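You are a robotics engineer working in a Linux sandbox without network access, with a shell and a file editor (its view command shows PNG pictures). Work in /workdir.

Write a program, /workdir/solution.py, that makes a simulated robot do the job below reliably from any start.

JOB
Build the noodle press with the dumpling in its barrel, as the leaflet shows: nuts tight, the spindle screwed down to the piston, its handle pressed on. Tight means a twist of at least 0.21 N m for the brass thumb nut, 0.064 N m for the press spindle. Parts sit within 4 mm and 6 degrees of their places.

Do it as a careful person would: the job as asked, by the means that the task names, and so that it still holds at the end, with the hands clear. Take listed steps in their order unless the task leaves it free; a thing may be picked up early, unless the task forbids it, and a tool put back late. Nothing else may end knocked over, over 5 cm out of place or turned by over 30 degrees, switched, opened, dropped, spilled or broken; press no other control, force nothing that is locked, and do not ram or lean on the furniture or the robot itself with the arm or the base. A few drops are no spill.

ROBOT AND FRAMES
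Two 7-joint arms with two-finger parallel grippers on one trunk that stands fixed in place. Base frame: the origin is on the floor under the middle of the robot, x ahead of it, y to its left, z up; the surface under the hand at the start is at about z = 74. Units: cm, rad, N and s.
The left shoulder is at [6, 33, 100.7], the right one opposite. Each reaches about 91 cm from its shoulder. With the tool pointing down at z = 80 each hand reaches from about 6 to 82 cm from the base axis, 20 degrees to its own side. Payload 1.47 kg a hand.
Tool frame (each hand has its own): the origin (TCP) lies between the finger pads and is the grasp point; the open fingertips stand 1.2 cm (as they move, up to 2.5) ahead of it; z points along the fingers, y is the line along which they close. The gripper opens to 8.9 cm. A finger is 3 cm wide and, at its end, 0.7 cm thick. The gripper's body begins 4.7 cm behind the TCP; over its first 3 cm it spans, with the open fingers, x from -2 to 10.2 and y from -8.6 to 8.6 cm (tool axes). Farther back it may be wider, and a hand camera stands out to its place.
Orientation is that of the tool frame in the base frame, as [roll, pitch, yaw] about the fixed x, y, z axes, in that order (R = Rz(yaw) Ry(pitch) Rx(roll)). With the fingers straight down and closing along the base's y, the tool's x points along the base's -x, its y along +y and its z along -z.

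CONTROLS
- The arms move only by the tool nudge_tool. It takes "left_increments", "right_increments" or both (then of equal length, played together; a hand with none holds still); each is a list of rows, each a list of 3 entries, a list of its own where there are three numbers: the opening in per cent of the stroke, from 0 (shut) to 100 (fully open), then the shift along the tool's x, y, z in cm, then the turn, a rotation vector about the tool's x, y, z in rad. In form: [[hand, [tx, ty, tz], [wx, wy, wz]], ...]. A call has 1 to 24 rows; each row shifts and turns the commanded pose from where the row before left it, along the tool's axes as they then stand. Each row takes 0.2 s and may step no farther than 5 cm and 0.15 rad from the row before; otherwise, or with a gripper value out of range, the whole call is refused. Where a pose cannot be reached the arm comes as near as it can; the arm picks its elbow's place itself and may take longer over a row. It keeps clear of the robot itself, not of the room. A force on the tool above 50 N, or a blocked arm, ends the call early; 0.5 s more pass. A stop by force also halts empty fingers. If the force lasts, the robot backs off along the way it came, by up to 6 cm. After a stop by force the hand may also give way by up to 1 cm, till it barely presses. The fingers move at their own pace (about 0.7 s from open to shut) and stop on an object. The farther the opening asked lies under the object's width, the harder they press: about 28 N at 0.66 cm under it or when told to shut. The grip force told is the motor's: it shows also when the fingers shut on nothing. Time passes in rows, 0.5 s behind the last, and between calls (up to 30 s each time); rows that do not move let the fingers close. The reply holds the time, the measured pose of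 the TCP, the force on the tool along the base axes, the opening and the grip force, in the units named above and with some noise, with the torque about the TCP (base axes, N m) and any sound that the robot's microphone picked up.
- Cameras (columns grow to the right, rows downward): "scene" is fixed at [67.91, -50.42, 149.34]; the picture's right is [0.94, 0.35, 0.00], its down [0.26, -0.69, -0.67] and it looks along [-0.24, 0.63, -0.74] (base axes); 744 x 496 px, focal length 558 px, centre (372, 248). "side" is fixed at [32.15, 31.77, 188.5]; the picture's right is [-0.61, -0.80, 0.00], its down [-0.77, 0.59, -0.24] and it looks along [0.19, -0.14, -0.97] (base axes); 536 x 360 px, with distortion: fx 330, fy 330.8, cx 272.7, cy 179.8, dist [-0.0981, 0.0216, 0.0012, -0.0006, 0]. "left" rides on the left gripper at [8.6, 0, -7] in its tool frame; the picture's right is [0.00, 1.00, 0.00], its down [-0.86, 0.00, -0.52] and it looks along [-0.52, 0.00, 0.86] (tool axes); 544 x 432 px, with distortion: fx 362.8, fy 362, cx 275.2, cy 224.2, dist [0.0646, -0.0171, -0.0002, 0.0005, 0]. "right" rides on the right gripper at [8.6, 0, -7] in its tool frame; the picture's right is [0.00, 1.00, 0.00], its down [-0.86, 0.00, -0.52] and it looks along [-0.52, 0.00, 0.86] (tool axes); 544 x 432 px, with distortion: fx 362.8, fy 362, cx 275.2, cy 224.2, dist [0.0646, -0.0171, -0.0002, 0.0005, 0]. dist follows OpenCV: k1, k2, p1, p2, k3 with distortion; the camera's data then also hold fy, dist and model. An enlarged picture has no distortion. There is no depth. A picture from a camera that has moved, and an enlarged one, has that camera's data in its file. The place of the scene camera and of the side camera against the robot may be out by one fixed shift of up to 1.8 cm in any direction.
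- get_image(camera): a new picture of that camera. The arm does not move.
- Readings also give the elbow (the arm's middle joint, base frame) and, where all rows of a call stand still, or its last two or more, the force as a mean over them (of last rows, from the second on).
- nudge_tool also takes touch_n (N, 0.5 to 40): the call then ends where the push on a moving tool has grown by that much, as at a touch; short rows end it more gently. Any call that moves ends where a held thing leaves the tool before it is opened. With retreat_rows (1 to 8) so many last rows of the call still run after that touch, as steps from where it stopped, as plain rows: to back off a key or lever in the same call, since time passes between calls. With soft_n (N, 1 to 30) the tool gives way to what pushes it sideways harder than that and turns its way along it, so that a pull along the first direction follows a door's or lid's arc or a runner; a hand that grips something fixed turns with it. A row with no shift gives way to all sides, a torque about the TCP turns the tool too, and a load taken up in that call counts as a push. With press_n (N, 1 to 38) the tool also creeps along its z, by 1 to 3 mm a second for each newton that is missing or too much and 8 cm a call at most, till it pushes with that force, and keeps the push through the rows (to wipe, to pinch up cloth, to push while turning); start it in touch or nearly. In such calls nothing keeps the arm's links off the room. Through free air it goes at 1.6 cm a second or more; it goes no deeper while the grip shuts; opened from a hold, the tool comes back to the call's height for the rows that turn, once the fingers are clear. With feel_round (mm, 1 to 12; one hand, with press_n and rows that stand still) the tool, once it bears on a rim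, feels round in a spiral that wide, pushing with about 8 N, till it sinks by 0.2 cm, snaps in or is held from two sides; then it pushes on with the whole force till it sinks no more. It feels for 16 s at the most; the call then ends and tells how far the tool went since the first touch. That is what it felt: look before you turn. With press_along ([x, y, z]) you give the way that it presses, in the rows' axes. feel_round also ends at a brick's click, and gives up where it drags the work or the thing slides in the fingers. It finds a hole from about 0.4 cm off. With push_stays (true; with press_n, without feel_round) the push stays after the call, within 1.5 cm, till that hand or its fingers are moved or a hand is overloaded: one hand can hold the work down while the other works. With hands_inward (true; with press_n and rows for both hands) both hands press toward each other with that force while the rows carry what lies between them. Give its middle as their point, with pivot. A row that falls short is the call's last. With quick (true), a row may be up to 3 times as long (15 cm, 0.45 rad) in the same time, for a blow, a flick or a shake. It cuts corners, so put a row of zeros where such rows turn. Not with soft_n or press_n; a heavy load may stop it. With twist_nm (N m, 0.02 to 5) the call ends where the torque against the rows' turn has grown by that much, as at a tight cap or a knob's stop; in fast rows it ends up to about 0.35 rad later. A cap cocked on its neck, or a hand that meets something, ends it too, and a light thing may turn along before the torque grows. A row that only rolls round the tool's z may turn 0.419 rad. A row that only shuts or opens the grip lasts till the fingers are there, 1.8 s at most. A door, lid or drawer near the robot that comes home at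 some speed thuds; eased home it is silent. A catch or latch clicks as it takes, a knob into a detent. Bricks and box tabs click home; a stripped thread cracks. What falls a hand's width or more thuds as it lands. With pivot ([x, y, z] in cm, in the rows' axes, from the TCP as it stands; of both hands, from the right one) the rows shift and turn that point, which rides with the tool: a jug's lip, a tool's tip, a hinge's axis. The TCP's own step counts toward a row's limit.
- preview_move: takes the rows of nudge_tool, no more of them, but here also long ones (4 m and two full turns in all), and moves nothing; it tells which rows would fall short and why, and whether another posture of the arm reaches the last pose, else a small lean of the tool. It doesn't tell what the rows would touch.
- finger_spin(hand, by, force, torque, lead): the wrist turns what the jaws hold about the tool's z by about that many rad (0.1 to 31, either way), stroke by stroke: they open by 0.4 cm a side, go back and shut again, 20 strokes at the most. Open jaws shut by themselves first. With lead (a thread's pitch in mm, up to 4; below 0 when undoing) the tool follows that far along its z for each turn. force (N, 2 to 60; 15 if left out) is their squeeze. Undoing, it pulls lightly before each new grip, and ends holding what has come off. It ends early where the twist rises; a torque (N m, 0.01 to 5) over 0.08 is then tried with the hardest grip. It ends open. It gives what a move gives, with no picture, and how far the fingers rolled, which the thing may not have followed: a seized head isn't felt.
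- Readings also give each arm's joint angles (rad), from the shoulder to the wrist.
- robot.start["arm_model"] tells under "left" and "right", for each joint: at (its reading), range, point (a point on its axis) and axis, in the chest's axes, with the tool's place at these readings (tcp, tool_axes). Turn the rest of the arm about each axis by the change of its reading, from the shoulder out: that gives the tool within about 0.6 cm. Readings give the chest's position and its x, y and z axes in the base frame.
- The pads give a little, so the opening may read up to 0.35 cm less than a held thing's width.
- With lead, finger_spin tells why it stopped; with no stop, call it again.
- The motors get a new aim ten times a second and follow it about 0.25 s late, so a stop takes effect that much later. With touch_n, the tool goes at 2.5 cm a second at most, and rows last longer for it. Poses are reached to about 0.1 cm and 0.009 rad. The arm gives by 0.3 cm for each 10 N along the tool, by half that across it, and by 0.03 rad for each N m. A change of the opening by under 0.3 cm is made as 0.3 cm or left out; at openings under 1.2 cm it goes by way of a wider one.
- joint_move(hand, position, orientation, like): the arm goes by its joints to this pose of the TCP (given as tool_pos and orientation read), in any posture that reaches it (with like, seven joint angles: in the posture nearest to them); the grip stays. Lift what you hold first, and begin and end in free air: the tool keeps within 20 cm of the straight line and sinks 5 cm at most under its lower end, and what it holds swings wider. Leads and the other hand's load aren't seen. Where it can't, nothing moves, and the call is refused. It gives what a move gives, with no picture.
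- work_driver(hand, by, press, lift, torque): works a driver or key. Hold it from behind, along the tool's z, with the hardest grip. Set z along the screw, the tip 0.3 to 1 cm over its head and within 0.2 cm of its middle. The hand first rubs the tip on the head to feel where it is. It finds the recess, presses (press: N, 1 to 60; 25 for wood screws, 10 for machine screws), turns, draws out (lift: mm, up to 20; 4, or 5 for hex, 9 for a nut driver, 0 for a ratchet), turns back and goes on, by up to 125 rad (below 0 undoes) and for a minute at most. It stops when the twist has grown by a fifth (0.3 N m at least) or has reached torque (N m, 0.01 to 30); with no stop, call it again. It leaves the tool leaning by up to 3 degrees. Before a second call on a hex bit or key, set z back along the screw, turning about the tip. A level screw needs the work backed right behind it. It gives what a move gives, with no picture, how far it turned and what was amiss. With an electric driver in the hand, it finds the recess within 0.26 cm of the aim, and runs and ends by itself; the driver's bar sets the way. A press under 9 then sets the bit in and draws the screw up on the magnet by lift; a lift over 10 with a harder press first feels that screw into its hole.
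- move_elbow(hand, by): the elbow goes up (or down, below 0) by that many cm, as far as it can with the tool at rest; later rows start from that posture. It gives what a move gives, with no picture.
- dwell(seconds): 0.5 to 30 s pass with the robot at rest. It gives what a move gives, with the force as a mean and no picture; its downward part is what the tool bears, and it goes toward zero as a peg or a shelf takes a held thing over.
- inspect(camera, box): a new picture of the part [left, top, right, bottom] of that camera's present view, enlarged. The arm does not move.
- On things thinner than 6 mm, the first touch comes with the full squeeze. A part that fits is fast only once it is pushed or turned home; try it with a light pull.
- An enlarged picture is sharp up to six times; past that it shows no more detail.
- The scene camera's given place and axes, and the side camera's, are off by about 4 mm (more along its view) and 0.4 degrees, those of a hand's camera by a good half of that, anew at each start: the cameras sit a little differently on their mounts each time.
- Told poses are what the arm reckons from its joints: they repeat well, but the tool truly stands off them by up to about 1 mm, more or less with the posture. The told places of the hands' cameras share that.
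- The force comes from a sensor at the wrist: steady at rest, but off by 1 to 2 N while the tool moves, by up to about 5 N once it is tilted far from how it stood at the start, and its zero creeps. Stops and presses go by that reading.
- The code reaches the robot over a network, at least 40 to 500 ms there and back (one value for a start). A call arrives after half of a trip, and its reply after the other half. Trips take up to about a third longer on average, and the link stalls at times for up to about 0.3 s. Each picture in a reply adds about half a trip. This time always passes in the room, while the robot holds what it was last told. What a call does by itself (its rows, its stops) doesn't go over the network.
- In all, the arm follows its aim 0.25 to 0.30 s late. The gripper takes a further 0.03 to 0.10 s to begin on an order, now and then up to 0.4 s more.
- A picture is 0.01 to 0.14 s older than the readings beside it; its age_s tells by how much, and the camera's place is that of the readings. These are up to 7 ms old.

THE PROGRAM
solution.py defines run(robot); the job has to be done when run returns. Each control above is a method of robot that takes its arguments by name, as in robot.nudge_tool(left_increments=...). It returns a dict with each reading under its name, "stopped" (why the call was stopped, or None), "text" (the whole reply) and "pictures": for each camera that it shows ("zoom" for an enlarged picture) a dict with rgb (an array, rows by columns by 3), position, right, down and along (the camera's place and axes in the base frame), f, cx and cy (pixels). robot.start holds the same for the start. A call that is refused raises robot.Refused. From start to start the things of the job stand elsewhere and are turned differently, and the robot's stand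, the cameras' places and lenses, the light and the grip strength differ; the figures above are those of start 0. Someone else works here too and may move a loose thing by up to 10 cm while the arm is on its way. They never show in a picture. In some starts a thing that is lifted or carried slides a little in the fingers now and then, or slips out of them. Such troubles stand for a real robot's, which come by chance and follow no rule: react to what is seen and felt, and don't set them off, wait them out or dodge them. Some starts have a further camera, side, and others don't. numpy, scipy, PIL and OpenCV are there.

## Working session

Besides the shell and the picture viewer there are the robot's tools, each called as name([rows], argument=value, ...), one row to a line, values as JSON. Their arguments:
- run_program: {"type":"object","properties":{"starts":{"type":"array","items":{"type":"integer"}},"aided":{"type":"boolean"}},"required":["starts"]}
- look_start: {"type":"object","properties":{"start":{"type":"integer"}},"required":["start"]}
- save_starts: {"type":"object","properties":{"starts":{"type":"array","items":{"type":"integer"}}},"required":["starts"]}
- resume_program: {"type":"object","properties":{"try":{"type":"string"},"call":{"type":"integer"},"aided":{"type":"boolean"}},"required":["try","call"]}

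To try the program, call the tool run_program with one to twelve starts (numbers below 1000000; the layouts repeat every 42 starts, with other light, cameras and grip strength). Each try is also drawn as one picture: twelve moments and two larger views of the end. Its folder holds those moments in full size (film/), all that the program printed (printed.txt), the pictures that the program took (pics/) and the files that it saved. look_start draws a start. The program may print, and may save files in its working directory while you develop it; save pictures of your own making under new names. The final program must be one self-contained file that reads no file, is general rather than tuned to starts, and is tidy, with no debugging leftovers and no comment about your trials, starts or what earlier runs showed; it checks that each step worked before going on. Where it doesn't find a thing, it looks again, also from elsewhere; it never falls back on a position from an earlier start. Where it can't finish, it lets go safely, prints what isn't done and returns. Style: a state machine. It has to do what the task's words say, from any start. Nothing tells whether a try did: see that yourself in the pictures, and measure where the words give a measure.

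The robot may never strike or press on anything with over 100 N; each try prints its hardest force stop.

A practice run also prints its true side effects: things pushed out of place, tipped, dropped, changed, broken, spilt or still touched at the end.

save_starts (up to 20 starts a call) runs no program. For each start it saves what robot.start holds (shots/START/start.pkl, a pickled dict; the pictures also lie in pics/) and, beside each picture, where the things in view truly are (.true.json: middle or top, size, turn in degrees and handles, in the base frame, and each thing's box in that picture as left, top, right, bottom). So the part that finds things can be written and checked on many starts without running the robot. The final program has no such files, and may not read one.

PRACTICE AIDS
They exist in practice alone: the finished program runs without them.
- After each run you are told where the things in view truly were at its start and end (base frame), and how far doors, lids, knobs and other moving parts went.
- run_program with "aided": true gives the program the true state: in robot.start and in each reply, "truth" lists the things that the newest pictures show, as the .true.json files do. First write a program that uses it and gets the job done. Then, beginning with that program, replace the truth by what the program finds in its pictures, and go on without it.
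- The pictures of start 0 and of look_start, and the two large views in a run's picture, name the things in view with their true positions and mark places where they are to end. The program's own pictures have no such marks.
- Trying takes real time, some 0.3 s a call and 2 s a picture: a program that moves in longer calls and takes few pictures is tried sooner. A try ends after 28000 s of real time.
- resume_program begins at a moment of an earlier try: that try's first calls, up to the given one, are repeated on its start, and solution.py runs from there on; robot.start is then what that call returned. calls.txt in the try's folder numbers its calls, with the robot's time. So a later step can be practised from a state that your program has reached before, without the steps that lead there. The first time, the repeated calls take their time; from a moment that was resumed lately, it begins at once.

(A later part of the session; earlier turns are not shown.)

```bash
cd /workdir; cat src/f_job.py
```

```text
# ----------------------------------------------------------------------------- the job

MOUNT_PLAY = np.array([0.3, 0.3, 0.3, 0.006, 0.006, 0.006])
PATIENCE = 7    # troubles with one part before the job is given up


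class State(enum.Enum):
    SURVEY = enum.auto()        # find the trays and all parts
    CHOOSE = enum.auto()        # pick the next part, the hand and the grasp
    REACH = enum.auto()         # bring the hand up to the part
    GRASP = enum.auto()         # take it and lift it
    PUT_DOWN = enum.auto()      # stand it on a tray, to be taken anew
    ALIGN = enum.auto()         # carry it to the press and line it up
    SEAT = enum.auto()          # lower it into its place
    RELEASE = enum.auto()       # let go and draw back
    CHECK = enum.auto()         # see that it sits where it should
    SCREW = enum.auto()         # turn it tight
    PRESS = enum.auto()         # press it on from above
    RECOVER = enum.auto()       # get clear after trouble
    SEARCH = enum.auto()        # find a part that is not where it was
    FIND_PRESS = enum.auto()    # find the press where it has been moved
    GAUGE = enum.auto()         # feel how far a long part has slid in the fingers
    FINISH = enum.auto()
    GIVE_UP = enum.auto()
    END = enum.auto()


class Job:
    """The state machine: each state is the method of its name, which returns the next state."""

    def __init__(self, robot):
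        self.link = Link(robot)
        self.arms = [Arm(self.link, hand) for hand in ("right", "left")]
        self.arm = None         # the one at work; the other is parked
        self.scene = Scene()
        self.todo = [step for step in LEAFLET for _ in range(step.count)]
        self.part = self.plan = None
        self.origin = None      # where the held part was taken
        self.failed = []        # the plans that ran into trouble with this part, once for each trouble

    @property
    def step(self):
        return self.todo[0]

    def run(self, state=State.SURVEY):
        while state is not State.END:
            try:
                state = self.enter(state)
            except Trouble as trouble:
                print(f"{self.step.kind if self.todo else 'at the end'}: {trouble}")
                self.failed.append(self.plan)
                if state in (State.FINISH, State.GIVE_UP):
                    state = State.END
                elif state is State.SURVEY or len(self.failed) > PATIENCE + 1:
                    state = State.GIVE_UP
                else:
                    state = State.RECOVER

    def enter(self, state):
        return getattr(self, state.name.lower())()

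    # ------------------------------------------------------------------ moving and looking

    def park(self, arm):
        if norm(arm.pose.p - arm.parking.p) > 2:
            arm.move(*route(arm, arm.parking, self.scene))

    def travel(self, arm, goal, **options):
        """Moves a hand to goal round everything, with the other one out of the way."""
        if arm is not self.arm:
            if self.arm:
                self.park(self.arm)
            self.arm = arm
        if abs(arm.reading("joint angles")[2]) > 0.9 and not arm.load and norm(goal.p - arm.pose.p) > 15:
            self.park(arm)
            arm.unwind()
        arm.move(*route(arm, goal, self.scene), **options)

    def look_from(self, arm, tool):
        """The views from a tool pose: one, or none if there is no such pose or no way to it."""
        with contextlib.suppress(NoWay):
            if tool:
                self.travel(arm, tool)
                return [arm.look()]
        return []

    def look_round(self, arm, target, stations):
        """Views of target from (turn, lean, distance) stations, or from this side of those out of reach."""
        views, points = [], self.scene.obstacles(arm.load)
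        for turn, lean, distance in stations:
            tools = (arm.viewpoint(target, turn, lean, distance), arm.viewpoint(target, turn / 2, 40, distance))
            usable = (tool for tool in tools if arm.slack([tool])[0] > 0 and room(arm, points, tool) > SAFE)
            views += self.look_from(arm, next(usable, None))
        return views

    def see_press(self, views):
        """Corrects the press's pose as this hand sees it; tells whether it is there."""
        return follow_sliding(views, self.scene.press, 0.2, 5, self.scene.loose) > 0

    # ------------------------------------------------------------------------------ survey

    def survey(self):
        views = {arm: [arm.last_view] for arm in self.arms}
        for arm in self.arms:
            arm.unwind()
        for arm, y in zip(self.arms + self.arms[1:], (-20, 20, 58)):
            views[arm] += self.look_round(arm, np.array([52, y, TRAY]), [(0, 22, 44)])
        rounds = [[(95, 0, 45), (-95, 0, 45), (0, 30, 40)], [(50, 15, 41), (-50, 15, 41), (140, 0, 45)]]
        for stations in rounds:
            trays = find_trays(sum(views.values(), []), (54, 18), (40, 76))
            for arm in self.arms if trays else ():
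                tray = min(trays, key=lambda tray: abs(tray.pose.p[1] - 40 * arm.side))
                views[arm] += self.look_round(arm, tray.pose(TRAY * UP), stations)
            self.take_stock(views)
            if not self.missing():
                return State.CHOOSE
        raise Trouble("not found: " + ", ".join(self.missing()))

    def surveyor(self, point):
        """The arm on whose side of the trays' middle a point lies; the left one has the foot, too."""
        return self.arms[int(point[1] > np.mean([tray.pose.p[1] for tray in self.scene.trays]) - 9)]

    def missing(self):
        found = [body.kind for body in self.scene.bodies]
        return [kind for kind, count in [("foot", 1)] + [(step.kind, step.count) for step in LEAFLET]
                if found.count(kind) < count]

    def take_stock(self, views):
        """Finds the trays and the parts in both hands' views, and corrects the cameras' poses by them."""
        scene, every = self.scene, sum(views.values(), [])
        scene.loose, scene.press, scene.holders = [], [], []
        for kinds, reach in ((("foot", "dish", "plate", "cup", "barrel", "dumpling", "piston", "yoke", "nut"), 0.7),
                             (("leg", "sleeve", "spindle", "handle"), 0.3)):
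            scene.trays = find_trays(every, (54, 18), (40, 76))
            if not scene.trays:
                return
            found = [each for kind in kinds for each in self.candidates(every, kind)]
            for score, body in sorted(found, key=first, reverse=True):
                if score > FAINT and body.kind in self.missing() and scene.is_free(body, 0.15):
                    (scene.press if body.kind == "foot" else scene.loose).append(body)
            for arm in self.arms:
                own = [Group([body], [0.5, 0.5, 0, 0, 0, 0.05 * bool(body.shape.period)])
                       for body in scene.bodies if self.surveyor(body.pose.p) is arm]
                arm.mount = fit(views[arm], own, reach, scene.bodies, MOUNT_PLAY)
        for body in scene.press:
            body.pose = upright(body.pose.p, wrap(body.pose.yaw, THIRD))
        scene.holders = [Body(STANDS[body.kind], upright([*body.pose.p[:2], TRAY]))
                         for body in scene.loose if body.kind in STANDS]

    def candidates(self, views, kind):
        """Places where the views show a part standing: the foot on the table, the others on the trays."""
        def floor(places):
            depth, tray = self.scene.depth(places), TRAY + 0.1 * (kind in IN_HOLDERS)
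            return np.where(depth < -5, TABLE, np.nan) if kind == "foot" else np.where(depth > 1, tray, np.nan)

        most = 2 if kind == "foot" else 4 + STEPS[kind].count
        found = search(views, kind, Pose(), (54, 18), (34, 70), floor, most, self.scene.bodies)
        for _, body in found if kind in IN_HOLDERS else ():
            body.pose = upright(body.pose.p, max(self.scene.trays, key=lambda tray: tray.depth(body.pose.p)).pose.yaw)
        return found

    # --------------------------------------------------------------------- fetching a part

    def choose(self):
        if not self.todo:
            return State.FINISH
        if self.part not in self.scene.loose:
            self.part = min((body for body in self.scene.loose if body.kind == self.step.kind),
                            key=lambda body: norm(body.pose.p - self.scene.press[0].pose.p))
        planner = plan_righting if self.part.is_toppled else plan_for
        self.plan = planner(self.arms, self.step, self.part, self.scene, list(filter(None, self.failed)))
        return State.REACH

    def reach(self):
        arm, part, scene = self.plan.arm, self.part, self.scene
        arm.grip(self.step.opening)
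        for height, step in ((3, 0.3), (0, 0.15)):
            self.travel(arm, self.plan.take.near(part.pose) + height * UP)
            seen = follow_sliding([arm.look()], [part], step, 4, scene.loose + scene.press)
            if seen <= (FAINT if part.kind in IN_HOLDERS or part.is_toppled else CLEAR):
                raise Trouble("it is not where it was")
        return State.GRASP

    def come_in(self, grasp):
        """Brings the open fingers round the part, feeling for anything in their way."""
        arm, near, goal = self.arm, grasp.near(self.part.pose), self.part.pose @ grasp.pose
        arm.follow([near, *arm.between(near, goal, 0.5)], touch_n=7)
        if norm(arm.pose.p - goal.p) > 0.3:
            raise Trouble("the fingers met something on their way in")

    def is_held(self):
        """Whether the part is between the fingers: by the feel, or by sight if it is too soft for that."""
        arm, step = self.arm, self.step
        if abs(arm.width - step.width) > 0.3 + 0.15 * step.width:
            return False
        return arm.reading("gripper_force") > 0.55 or step.kind == "dumpling" and is_pale([arm.look()], self.part)

    def check_hold(self):
        if not self.is_held():
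            raise Trouble("it is not in the fingers")

    def grasp(self):
        arm, self.origin = self.arm, self.part.pose
        self.come_in(self.plan.take)
        if self.step.squeeze:   # the fingers stop beside a soft part first, so as not to hit it at speed
            arm.grip(self.step.width + 0.25)
        arm.grip(self.step.squeeze)
        self.check_hold()
        arm.take(self.part)
        arm.hold.p[1] = self.plan.take.pose.inverse().p[1]
        arm.move(arm.pose + 3.5 * UP, step=0.8)
        self.check_hold()
        return State.PUT_DOWN if self.plan.spot else State.ALIGN

    def see_load(self):
        """Takes a view, and corrects the held part's pose by it: it may have slid down or along the pads."""
        self.check_hold()
        arm, view = self.arm, self.arm.look()
        if self.step.kind == "dumpling":    # squeezed, it no longer has its drawn shape
            return view
        along = polar(1, heading(arm.pose.R[:, 1]) + math.pi / 2)
        slides = [Pose(shift * along) for shift in np.arange(-1.6, 1.7, 0.2)]
        slides += [Pose(-shift * UP) for shift in np.arange(0.2, self.step.overlap, 0.15) if not self.step.probes]
        play = [0.2, 0.1, 0.1, 0.03, 0.02, 0.003] if self.step.kind == "dish" else [0.2, 0.05, 0.03, 0.003, 0.02, 0.003]
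        before = arm.load.pose.R
        track([view], [arm.load], arm.pose, play, slides, 0.2, 0.1, self.scene.press)
        if self.step.kind == "leg" and norm(rotvec(before.T @ arm.load.pose.R)) < 0.022:
            arm.load.pose = Pose(arm.load.pose.p, before)   # seen from above, so small a tilt is unsure
        arm.take(arm.load)
        return view

    def put_down(self):
        arm, part, spot = self.arm, self.part, self.plan.spot
        self.travel(arm, self.plan.tool(spot) + 4.5 * UP)
        self.see_load()
        arm.move(self.plan.tool(spot) + 3.1 * UP)
        arm.creep(-3.6 * UP, 5, 0.15)
        self.let_go()
        if not part.is_toppled:
            part.pose = upright(part.pose.p, part.pose.yaw)
        part.pose = part.pose + (spot(part.shape.skin)[:, 2].min() - part.skin[:, 2].min()) * UP
        self.failed.append(None)
        return State.CHOOSE if len(self.failed) <= PATIENCE else State.GIVE_UP

    def let_go(self):
        """Opens the fingers and draws them back along their axis."""
        arm = self.arm
        arm.load, arm.asked = None, self.step.opening
        arm.nudge([(STILL, STILL)] * 2 + [(-self.step.back / 4 * UP, STILL)] * 4)

    # ---------------------------------------------------------------------- building it in

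    def gap(self):
        """How far the part is above its place."""
        return self.part.pose.p[2] - self.scene.place(self.step).p[2]

    def hover(self, height, aside=Pose()):
        """The tool pose that holds the part that far above where it meets its guide."""
        return self.plan.tool(self.scene.place(self.step) @ aside) + (self.step.entry + height) * UP

    def lower(self, gap, touch, pace):
        """Lowers the held part to that gap, or until it meets that force."""
        if self.gap() > gap:
            self.arm.creep((gap - self.gap()) * UP, touch, pace)
        self.check_hold()

    def see_place(self, view):
        """Corrects the poses of the press and of the part's guides; tells whether the press is there."""
        if not self.see_press([view]):
            return False
        guides, frame = self.scene.guides(self.step), upright(self.scene.press[0].pose.p)
        if guides[0].kind != "foot":
            fit([view], [Group(guides, [0.05, 0.05, 0, 0, 0, 0.002], frame)], 0.25, self.scene.bodies)
        return True

    def align(self):
        arm, scene, hover = self.arm, self.scene, self.hover(3.5 + self.step.sag)
        shifts = sorted(itertools.product((0, -3), (0, 3, -3, 6, -6), (0, 3)), key=norm)
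        tools = [hover + (hover.R @ [x, y, 0] * [1, 1, 0] + z * UP) for x, y, z in shifts]
        self.travel(arm, lookout(arm, tools, scene.aims(self.step), scene) or hover)
        if not self.see_place(self.see_load()):
            return State.FIND_PRESS
        self.travel(arm, self.hover(0.9), step=0.4, touch_n=7)
        view = self.see_load()
        if visible(scene.aims(self.step), view, scene.bodies).mean() > 0.2 and not self.see_place(view):
            raise Trouble("the press does not show")
        return State.SEAT

    def has_entered(self):
        return self.gap() < self.step.entry - min(self.step.entry, 0.9) / 2

    def feel_way(self, asides):
        """Tries the held part at poses beside its place until it goes in; returns the one where it sank the most."""
        arm, best = self.arm, (math.inf, None)
        for aside in asides:
            over = self.hover(1.1, aside)
            lifted = arm.pose + (over.p[2] - arm.pose.p[2]) * UP
            if not arm.follow([lifted, *arm.between(lifted, over), self.hover(0.5, aside)], touch_n=7):
                self.lower(max(self.step.entry - 0.9, 0) - 0.1, 5, 0.1)
< truncated lines 302-309 >
...= self.arm, self.step
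        shifts = [Pose(), *(Pose(polar(0.16, k * math.pi / 3)) for k in (0, 3, 1, 4, 2, 5))]
        if step.kind == "handle":
            shifts += [Pose(polar(0.3, k * math.pi / 5)) for k in range(10)]
        self.link.heard.clear()
        nearest, points = self.feel_way(shifts), self.scene.obstacles(self.part)
        if not self.has_entered():
            turned = [nearest @ upright(yaw=side * turn) for turn in step.turns for side in (-1, 1)]
            self.feel_way(aside for aside in turned if clearance(points, self.hover(0, aside), arm.width) > 0.3)
        if not self.has_entered():
            raise Trouble("it does not go in")
        for _ in range(3):
            if self.gap() > 1:
                self.lower(0.7, 10, 0.5)
        for depth, push in [(0.6 + push / 30, push) for push in step.pushes] or [(0, 4)]:
            self.lower(-depth, push, 0.1)
            if self.gap() < 0.25:
                break
        if not -0.45 < self.gap() < min(max(step.entry - 0.9, 0.45), 3.7):
            raise Trouble("it does not come to rest in its place")
        if step.kind == "leg":
            self.free_peg()
        return State.RELEASE

    def free_peg(self):
        """Turns a leg's square peg to one end of its play and back to the middle, where it does not bind."""
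        arm, axis = self.arm, upright(self.part.pose.p)
        arm.follow([axis @ upright(-0.2 * UP, angle) @ axis.inverse() @ arm.pose
                    for angle in (0, 0.1, 0.1, 0.043, 0.043, 0.043)])

    def release(self):
        scene, part = self.scene, self.part
        self.let_go()
        part.pose = scene.place(self.step)
        if part.kind == "dumpling":
            part.pose.p[2] = scene.built("barrel")[0].pose.p[2]
        scene.loose.remove(part)
        scene.press.append(part)
        return State.CHECK

    def inspect_press(self, aims):
        """Views of the press from where the hand sees the most of some points."""
        arm, stations = self.arm, itertools.product((24, 32), (0, 15, 30, -15), (0, 40, -40, 80, -80, 120, -120))
        tools = [arm.viewpoint(aims.mean(0), turn, lean, distance) for distance, lean, turn in stations]
        tools.sort(key=lambda tool: norm(tool.p - arm.pose.p) + 10 * abs(arm.turn(tool) - arm.turn(arm.pose)))
        return self.look_from(arm, lookout(arm, tools, aims, self.scene)) or [arm.look()]

    def is_snapped(self):
        return self.part.kind == "handle" and "snap" in self.link.heard

    def is_in_place(self, body, views):
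        """Whether the views show a part upright in its place; a leg that they miss gets a second look."""
        found, others = Body(body.kind, body.pose), [other for other in self.scene.bodies if other is not body]
        if body.kind == "leg":
            seen = follow_leaning(views, found, others) or follow_leaning(
                self.look_round(self.arm, body.middle, [(50, 0, 38), (-50, 0, 38)]), found, others)
            return seen > 0 and found.pose.tilt < 0.04
        fit(views, [Group([found], [0.3, 0.3, 0.3, 0.04, 0.04, 0])], 0.5, others)
        if max(likeness([view], [found], others) or 0 for view in views) < LIKELY:
            return False
        if body.kind == "dumpling":
            return is_pale(views[1:], found, in_brass=True)
        off = found.middle - body.middle
        return self.is_snapped() or (norm(off[:2]) < 0.39 and abs(off[2]) < 0.55 and found.pose.tilt < 0.09)

    def check(self):
        part, scene, legs = self.part, self.scene, self.scene.built("leg")
        crown = part.skin[part.shape.skin[:, 2] > part.shape.height - 0.1] + 0.1 * UP
        views = [self.arm.look(), *self.inspect_press(np.r_[crown, *[[leg.top + UP] * 4 for leg in legs]])]
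        if not self.see_press(views):
            return State.FIND_PRESS
        for body in legs[::-1] if part.kind == "leg" else [part]:
            if not self.is_in_place(body, views):
                self.part = body
                scene.press.remove(body)
                scene.loose.append(body)
                raise Trouble("it is not in its place")
        if self.step.thread:
            return State.SCREW
        return State.PRESS if part.kind == "handle" and not self.is_snapped() else self.done()

    def done(self):
        self.todo.pop(0)
        self.failed = []
        return State.CHOOSE

    # ------------------------------------------------------------------------ making it fast

    def screw(self):
        part, step, thread = self.part, self.step, self.step.thread
        arm, run = plan_strokes(self.arms, step, part.pose, self.scene.obstacles(part))
        arm.grip(step.opening)
        self.travel(arm, run[0].near(part.pose))
        if not self.see_press([arm.look()]):
            return State.FIND_PRESS
        self.come_in(run[0])
        home = self.scene.press[0].pose.p[2] + thread.home
        turned, stopped, tight = 0.0, False, False
        while not tight:
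            if turned > 70:
                raise Trouble("it does not get tight")
            idle = arm.reading("ft_torque")[2]
            arm.grip(0)
            self.check_hold()
            before = arm.turn(arm.pose)
            if stopped:
                stopped, tight = False, self.withstands(idle + thread.tight + 0.07)
            else:
                stopped = self.stroke(run, part.pose.p[2] - home < 1.2 * thread.pitch)
            angle = before - arm.turn(arm.pose)
            turned += angle
            part.pose.p[2] = max(home, part.pose.p[2] - angle * thread.pitch / (2 * math.pi))
            if not tight:
                arm.grip(step.opening)
                self.swing_back(run)
        if part.pose.p[2] - home > 0.4 * (step.seat - thread.home):
            raise Trouble("it jams before it is down")
        self.let_go()
        part.pose.p[2] = home
        return self.done()

    def stroke(self, run, slowly):
        """Turns the held part clockwise as far as the wrist goes; tells whether the twist stopped it."""
        arm, thread, span = self.arm, self.step.thread, rad(15) * (len(run) - 1)
        sink, twist = -(0.1 + span * thread.pitch / (4 * math.pi)) * UP, thread.tight + 0.13
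        if run[0].lean:
            poses = [self.part.pose @ grasp.pose + sink for grasp in run]
            return arm.follow([pose for a, b in zip([arm.pose, *poses], poses) for pose in arm.between(a, b)],
                              twist_nm=twist)
        count = math.ceil(span / (0.13 if slowly else 0.3))
        arm.nudge([(sink @ arm.pose.R, STILL)])
        return arm.nudge([(STILL, span / count * UP)] * count, twist_nm=twist)

    def withstands(self, twist):
        """Turns the held part on by small steps; tells whether the twist, read at rest, gets that high."""
        arm, axis = self.arm, upright(self.part.pose.p)
        step = arm.pose.inverse() @ axis @ upright(yaw=-0.1) @ axis.inverse() @ arm.pose
        for _ in range(9):
            arm.nudge([(step.p, rotvec(step.R))])
            if arm.reading("ft_torque")[2] >= twist:
                return True
        return False

    def swing_back(self, run):
        """Brings the open fingers back to the start of a stroke."""
        arm, poses = self.arm, [self.part.pose @ grasp.pose for grasp in reversed(run)]
        if run[0].lean:
            arm.move(*[pose for pose in poses[:-1] if arm.turn(pose) > arm.turn(arm.pose)], poses[-1])
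        else:
            angle = arm.turn(poses[-1]) - arm.turn(arm.pose)
            count = max(1, math.ceil(angle / 0.4))
            arm.nudge([(STILL, -angle / count * UP)] * count)
            arm.follow([poses[-1]])

    def press(self):
        """Presses on the handle's hub with the shut fingers until it snaps on."""
        arm, tools = self.arm, [self.part.pose @ grasp.pose for grasp in grasps(self.step, (0, 10, -10, 20, -20))]
        tools = [Pose(self.part.top + 1.5 * UP - fingertip(0) * tool.R[:, 2], tool.R) for tool in tools]
        arm.grip(0)
        self.travel(arm, next((tool for tool, slack in zip(tools, arm.slack(tools)) if slack > 0), tools[0]))
        if arm.creep(-2.3 * UP, 6, 0.1):
            for force in (22, 30, 38):
                if not self.is_snapped():
                    arm.press_down(force)
        arm.move(arm.pose + 4 * UP)
        arm.grip(self.step.opening)
        if not self.is_snapped():
            raise Trouble("it does not snap on")
        return State.CHECK

    # ----------------------------------------------------------------------------- trouble

    def recover(self):
        arm, part, step, scene = self.arm, self.part, self.step, self.scene
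        over = arm.load and norm((part.pose.p - scene.place(step).p)[:2]) < 1.5
        if arm.load and self.is_held():
            if over and self.gap() < step.entry + 3:
                arm.move(arm.pose + (step.entry + 3.5 - self.gap()) * UP, step=0.8)
            if len(self.failed) > PATIENCE:
                return State.GIVE_UP
            if not step.probes and self.failed.count(self.plan) > 1:
                self.plan = Plan(arm, self.plan.take, self.plan.take, self.origin)
            return State.PUT_DOWN if self.plan.spot else State.GAUGE if step.probes and over else State.ALIGN
        if over:
            return State.RELEASE
        if arm.load:
            arm.load, part.pose = None, upright([*part.pose.p[:2], TRAY], part.pose.yaw)
        if clearance(scene.obstacles(), arm.pose, arm.width) < SAFE:
            self.let_go()
        if len(self.failed) > PATIENCE:
            return State.GIVE_UP
        return State.CHECK if part in scene.press else State.SEARCH

    def search(self):
        """Looks closely at one hint after another, until the lost part shows clearly."""
        best = (LIKELY, None)
        for spot in self.hints():
            best = max([best, *self.sightings(self.look_closely(spot), spot, 3)], key=first)
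            if best[0] > CLEAR:
                break
        if not best[1]:
            raise Trouble("it is nowhere to be seen")
        self.part.pose = best[1].pose
        return State.CHOOSE

    def searcher(self, spot):
        """The arm that is nearest to a spot, with its fingers out of the picture."""
        arm = min(self.arms, key=lambda arm: norm(spot - arm.shoulder))
        arm.grip(STROKE)
        return arm

    def hints(self):
        """Spots where the lost part may be: round where it was last, then round the trays and the press."""
        part, scene, tried = self.part, self.scene, []
        for pose, span in [(part.pose, 16), *((each.pose, 26) for each in scene.trays + scene.press[:1])]:
            centre = np.array([*pose.p[:2], TRAY])
            views = self.look_round(self.searcher(centre), centre, [(70, 10, 42), (-70, 10, 42), (0, 30, 40)])
            found = sorted(self.sightings(views, centre, span), key=first, reverse=True)
            spots = [body.middle for score, body in found if score > FAINT]
            if part.kind == "nut":
                spots[:0] = brassy_spots(views, centre, span, [body for body in scene.bodies if body is not part])
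            fresh = (spot for spot in spots if all(norm(spot - other) > 2.5 for other in tried))
            for spot in itertools.islice(fresh, 3):
                tried.append(spot)
                yield spot

    def look_closely(self, spot):
        """Views of a spot from two sides, from as near as the part's size and the things round it allow."""
        arm, shape, views = self.searcher(spot), self.part.shape, []
        near, aims = 15 + max(2 * shape.radius, shape.height), spot + [polar(1, angle, 0.5) for angle in range(6)]
        for side in (1, -1):
            stations = itertools.product((0, 6, 14), (0, 15, 30, -15), (50, 20, 90, 130))
            tools = [arm.viewpoint(spot, side * turn, lean, near + more) for more, lean, turn in stations]
            views += self.look_from(arm, lookout(arm, tools, aims, self.scene))
        return views

    def sightings(self, views, centre, span):
        """Where the lost part may be round centre, standing, lying, propped up or stuck: (likeness, body)."""
        part, scene, found = self.part, self.scene, []
        scene.loose.remove(part)
        for rest in (part.shape.resting(rad(tilt)) for tilt in (0, *self.step.falls)):
            for flat, body in search(views, part.kind, rest, centre, (span, span), scene.floor, 5, scene.bodies):
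                askew = Body(part.kind, body.pose)
                propped = follow_leaning(views, askew, scene.bodies) and follow_leaning(views, askew, scene.bodies)
                doubt = 0.05 * body.is_toppled + (propped > flat) * np.clip(scene.sunk(askew) - 0.1, 0, 0.2)
                score, body = max((flat, body), (propped - 0.05, askew), key=first)
                if scene.is_free(body, -0.5 if score > 0.6 else -0.1):
                    found.append((score - doubt, body))
        stuck = Body(part.kind, part.pose)
        if (score := follow_leaning(views, stuck, scene.bodies)) > CLEAR:
            found.append((score, stuck))
        scene.loose.append(part)
        return found

    def find_press(self):
        scene = self.scene
        views = self.look_round(self.arm, scene.press[0].pose.p, [(0, 20, 48), (60, 10, 48), (-60, 10, 48)])
        for step, count in ((0.8, 15), (0.4, 3)):
            follow_sliding(views, scene.press, step, count, scene.loose)
        raise Trouble("the press has been moved" if self.see_press(views) else "the press is nowhere to be seen")

    def gauge(self):
        arm, step, place = self.arm, self.step, self.scene.place(self.step)
        arm.hold = self.plan.take.pose.inverse()
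        points, spots = self.scene.obstacles(arm.load), [place @ Pose(probe) for probe in step.probes]
        spot = max(spots, key=lambda spot: clearance(points, self.plan.tool(spot), arm.width))
        self.travel(arm, self.plan.tool(spot) + (step.entry + 3.5) * UP)
        if not arm.creep(-(step.entry + 4) * UP, 5, 0.12):
            raise Trouble("its lower end meets nothing")
        self.check_hold()
        arm.load.pose = arm.load.pose + (spot.p[2] - arm.load.pose.p[2]) * UP
        arm.take(arm.load)
        arm.move(arm.pose + (step.entry + 3.5) * UP)
        return State.ALIGN

    # ----------------------------------------------------------------------------- the end

    def finish(self):
        print("The noodle press is built.")
        for arm in self.arms:
            self.park(arm)
        return State.END

    def give_up(self):
        print("Not done:", ", ".join(step.kind for step in self.todo))
        arm = self.arm
        if arm and arm.load:
            with contextlib.suppress(Trouble):
                self.travel(arm, self.origin @ arm.hold.inverse() + 4.5 * UP)
            arm.creep((TABLE - 0.5 - arm.load.pose.p[2]) * UP, 5, 0.2)
            self.let_go()
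        for arm in self.arms:
            self.park(arm)
        return State.END


def run(robot):
    Job(robot).run()
```

```bash
cd /workdir; cat dev/z_debug.py; cat tools/build.py; tail -30 solution.py
```

```text
# ======================= development wrapper =======================
import io, pickle, base64, time, traceback, zlib
np.set_printoptions(suppress=True, precision=2, linewidth=200)
_G = globals()
class _P(pickle.Pickler):
    def persistent_id(s, o):
        if isinstance(o, type) and _G.get(o.__name__) is o and o is not Rotation: return ('c', o.__name__)
        if isinstance(o, Link): return ('l', 0)
        if isinstance(o, np.ndarray) and o.size > 200000: return ('n', 0)
        if isinstance(o, Step): return ('s', o.kind)
def _dumps(o):
    b = io.BytesIO(); _P(b).dump(o); return b.getvalue()
def _loads(b, link):
    class U(pickle.Unpickler):
        def persistent_load(s, i): return _G[i[1]] if i[0] == 'c' else link if i[0] == 'l' else None if i[0] == 'n' else STEPS[i[1]]
    return U(io.BytesIO(b)).load()
_D = dict(n=0, job=None, state=None, snaps=[], looks=[], log=None, pics=0, truth=[])
def _log(*a):
    if _D['log'] is None: _D['log'] = open('log.txt', 'w')
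    print(*a, file=_D['log'], flush=True)
_call0 = Link.call
def _call(self, control, **k):
    try: r = _call0(self, control, **k)
    finally: _D['n'] += 1
    hand = k.get('hand') or k.get('camera') or ('left' if 'left_increments' in k else 'right' if 'right_increments' in k else (_D['job'].arm.hand if _D['job'].arm else 'left'))
    opts = {a: (np.round(b, 2).tolist() if not isinstance(b, (str, bool)) else b) for a, b in k.items() if 'incre' not in a and a not in ('hand', 'camera', 'press_along', 'like', 'orientation', 'position')}
    rows = k.get(hand + '_increments')
    extra = [l for l in r['text'].split('\n') if not l.startswith(('clock', 'left_', 'right_', 'chest', 'left joints', 'right joints', 'picture'))]
    if hand in ('left', 'right'):
        g = lambda n: np.array(r[f'{hand}_{n}'])
        _log(f"   #{_D['n']} [{r['clock']:.1f}] {hand[0].upper()} {control[:5]} {len(rows) if rows else ''} {opts or ''} p{g('tool_pos')} f{g('ft_force')} t{g('ft_torque')} w{g('width')} g{g('gripper_force')} q{g('joint angles')[[2,3,6]]}", ' | '.join(extra)[:200] if control != 'get_image' else '')
    if control == 'get_image': _D['pics'] += 1; _D['truth'] = r.get('truth', [])
    return r
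Link.call = _call
_look0 = Arm.look
def _look(self):
    v = _look0(self); job = _D['job']
    _D['looks'].append(dict(n=_D['n'], pic=_D['pics'], hand=self.hand, state=_D['state'].name, job=zlib.compress(_dumps(job)), p=self.pose.p, R=self.pose.R, width=self.width, truth=_D['truth']))
    if job.todo and _D['state'].name != 'SURVEY':
        for t in _D['truth']:
            if t['name'].endswith(job.step.kind) and job.part and norm(np.array(t['centre']) - job.part.middle) < 6:
                _log('      TRUE', t['name'], t['centre'], t['yaw'], t['tilt'], t['foot_top_z'])
    return v
Arm.look = _look
_fit0 = fit
def fit(views, groups, reach, others=(), mount_play=np.zeros(6)):
    before = [g.bodies[0].pose for g in groups]
    x = _fit0(views, groups, reach, others, mount_play)
    if _D['state'].name not in ('SURVEY', 'SEARCH') and not _D.get('quiet'):
        for g, b in zip(groups, before):
            o = g.bodies[0]; l = likeness(views, g.bodies, others)
            _log(f"      fit {o.kind}{'+' if len(g.bodies) > 1 else ''} d{o.pose.p - b.p} r{rotvec(o.pose.R @ b.R.T) * 57.3} -> {o.pose.p} top {o.top} yaw {o.pose.yaw * 57.3:.1f} like {l if l is None else round(l, 2)}")
    return x
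_track0 = track
def track(views, bodies, *a):
    b = bodies[0].pose; _D['quiet'] = True
    l = _track0(views, bodies, *a); _D['quiet'] = False; o = bodies[0]
    _log(f"      track {o.kind}{'+' if len(bodies) > 1 else ''} d{o.pose.p - b.p} r{rotvec(o.pose.R @ b.R.T) * 57.3} -> {o.pose.p} yaw {o.pose.yaw * 57.3:.1f} like {l:.2f}")
    if norm(o.pose.p - b.p) > 0.5: _log(f"  jump {o.kind} {o.pose.p - b.p} in {_D['state'].name} (call {_D['n']})")
    return l
_enter0 = Job.enter
def _save():
    pickle.dump(dict(snaps=_D['snaps'], looks=_D['looks']), open('state.pkl', 'wb'))
def _enter(self, state):
    _D['state'] = state
    _D['snaps'].append((_D['n'], state.name, self.todo[0].kind if self.todo else '', zlib.compress(_dumps(self))))
    if STOP and state.name == STOP[0] and len(self.todo) <= STOP[1] and 'experiment' in _G: experiment(self); return State.END
    if STOP and state.name == STOP[0] and len(self.todo) <= STOP[1]: return State.FINISH if STOP[0] != 'FINISH' else State.END
    p = self.plan
    _log(f"{state.name} {self.todo[0].kind if self.todo else ''} call {_D['n']} t {self.link.reply['clock']:.0f}", f"{p.arm.hand} lean {p.take.lean} facing {p.take.facing*57.3:.0f}->{p.put.facing*57.3:.0f} {'relay' if p.spot else ''}" if state.name == 'REACH' else '')
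    try:
        nxt = _enter0(self, state)
    except Trouble as e:
        _log('TROUBLE', e); print(f"  (call {_D['n']}, {state.name})"); _D['troubles'] = _D.get('troubles', 0) + 1
        if _D['troubles'] > MAXTROUBLE: return State.END
        raise
    finally:
        _save()
    if state.name == 'SURVEY':
        _log('mounts', [a.mount.round(3).tolist() for a in self.arms])
        for b in self.scene.loose + self.scene.press: _log('   ', b.kind, b.pose.p, round(b.pose.yaw * 57.3, 1))
    if state.name == 'SEAT':
        _log(f'      gap {self.gap():.2f}')
        if _D['n'] - _D['snaps'][-1][0] > 5: print(f"  long seat {self.step.kind} (call {_D['n']})")
    return nxt
Job.enter = _enter
def run(robot):
    try:
        if RESUME:
            link = Link(robot); n, state, blob = RESUME
            job = _loads(zlib.decompress(base64.b64decode(blob)), link); _D['n'] = n; _D['job'] = job; _D['state'] = State[state]
            if 'experiment' in _G: return experiment(job)
            job.run(State[state])
        else:
            _D['job'] = job = Job(robot); job.run()
        print('clock', job.link.reply['clock'], 'calls', _D['n'], 'left to do', len(job.todo))
    except Exception:
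        print(traceback.format_exc()); _log(traceback.format_exc())
"""build.py [final] [resume=RUN:CALL[:STATE]] [stop=STATE:N] [max=N] [exp=FILE]"""
import sys,glob,pickle,base64
a=dict(x.split('=') if '=' in x else (x,1) for x in sys.argv[1:])
s=''.join(open(f).read() for f in sorted(glob.glob('/workdir/src/[a-y]_*.py')))
if 'final' not in a:
    res=None
    if 'resume' in a:
        run,call,*st=a['resume'].split(':'); d=f'/workdir/runs/{run}'
        sn=[x for x in pickle.load(open(d+'/state.pkl','rb'))['snaps'] if x[0]==int(call) and (not st or x[1]==st[0])][0]
        res=(sn[0],sn[1],base64.b64encode(sn[3]).decode()); print('resume',d,sn[:3])
    stop=(a['stop'].split(':')[0],int(a['stop'].split(':')[1])) if 'stop' in a else None
    s+=f"\nRESUME={res!r}\nSTOP={stop!r}\nMAXTROUBLE={int(a.get('max',99))}\n"+open('/workdir/dev/z_debug.py').read()
    if 'exp' in a: s+=open(a['exp']).read()
open('/workdir/solution.py','w').write(s); compile(s,'s','exec'); print(len(s.split('\n')),'lines')
            if len(T) < 7 or max(t[4] for t in T[3:6]) > 3 or T[1][4] > 0: print('bad', T); break
            M = fpose(T) @ F0.inverse(); seat = M @ seat0; tip = M(tip0); near = seat @ Pose(-step.back * UP)
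            arm.follow([*arm.between(arm.pose, near), *arm.between(near, seat, 2.5), seat, seat])
            arm.grip(0)
            if arm.width < 0.5: print('empty'); break
            seat = arm.pose
            d = np.r_[rng.normal(0, 0.04, 2), 0]; r = rng.normal(0, [0.005, 0.005, 0.02]); rec['d'], rec['r'] = d.round(2).tolist(), (r * 57.3).round(1).tolist()
            goal = Pose(tip + d, rot(r)) @ Pose(-tip) @ seat
            arm.follow([seat + 0.9 * UP, goal + 0.9 * UP, goal + 0.3 * UP]); rec['stop'] = arm.creep(-1.4 * UP, 10, 0.12)
        S, tags = [truth()], 's'
        for again in range(3):
            arm.grip(1.25); S.append(truth()); tags += 'c'
            if v and moved(S[-2], S[-1]):
                arm.grip(0); S.append(truth()); tags += 'G'
                for _ in range(5):
                    link.call('dwell', seconds=0.5); S.append(truth()); tags += 'g'
                    if not moved(S[-2], S[-1]): break
            else: break
        for _ in range(6):
            link.call('dwell', seconds=0.5); S.append(truth()); tags += 'd'
            if not moved(S[-2], S[-1]): break
        arm.asked = 5.5
        arm.follow([arm.pose, arm.pose, *arm.between(arm.pose, arm.pose @ Pose(-step.back * UP), 2.5)]); S.append(truth()); tags += 'o'
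        for _ in range(12):
            if not moved(S[-2], S[-1]): break
            link.call('dwell', seconds=0.5); S.append(truth()); tags += 'w'
        rec['S'], rec['tags'] = S, tags
        print(json.dumps(rec), file=out, flush=True)
    except Trouble as e: print(e)
    print('cycles', k, 'clock', link.reply['clock'])
```

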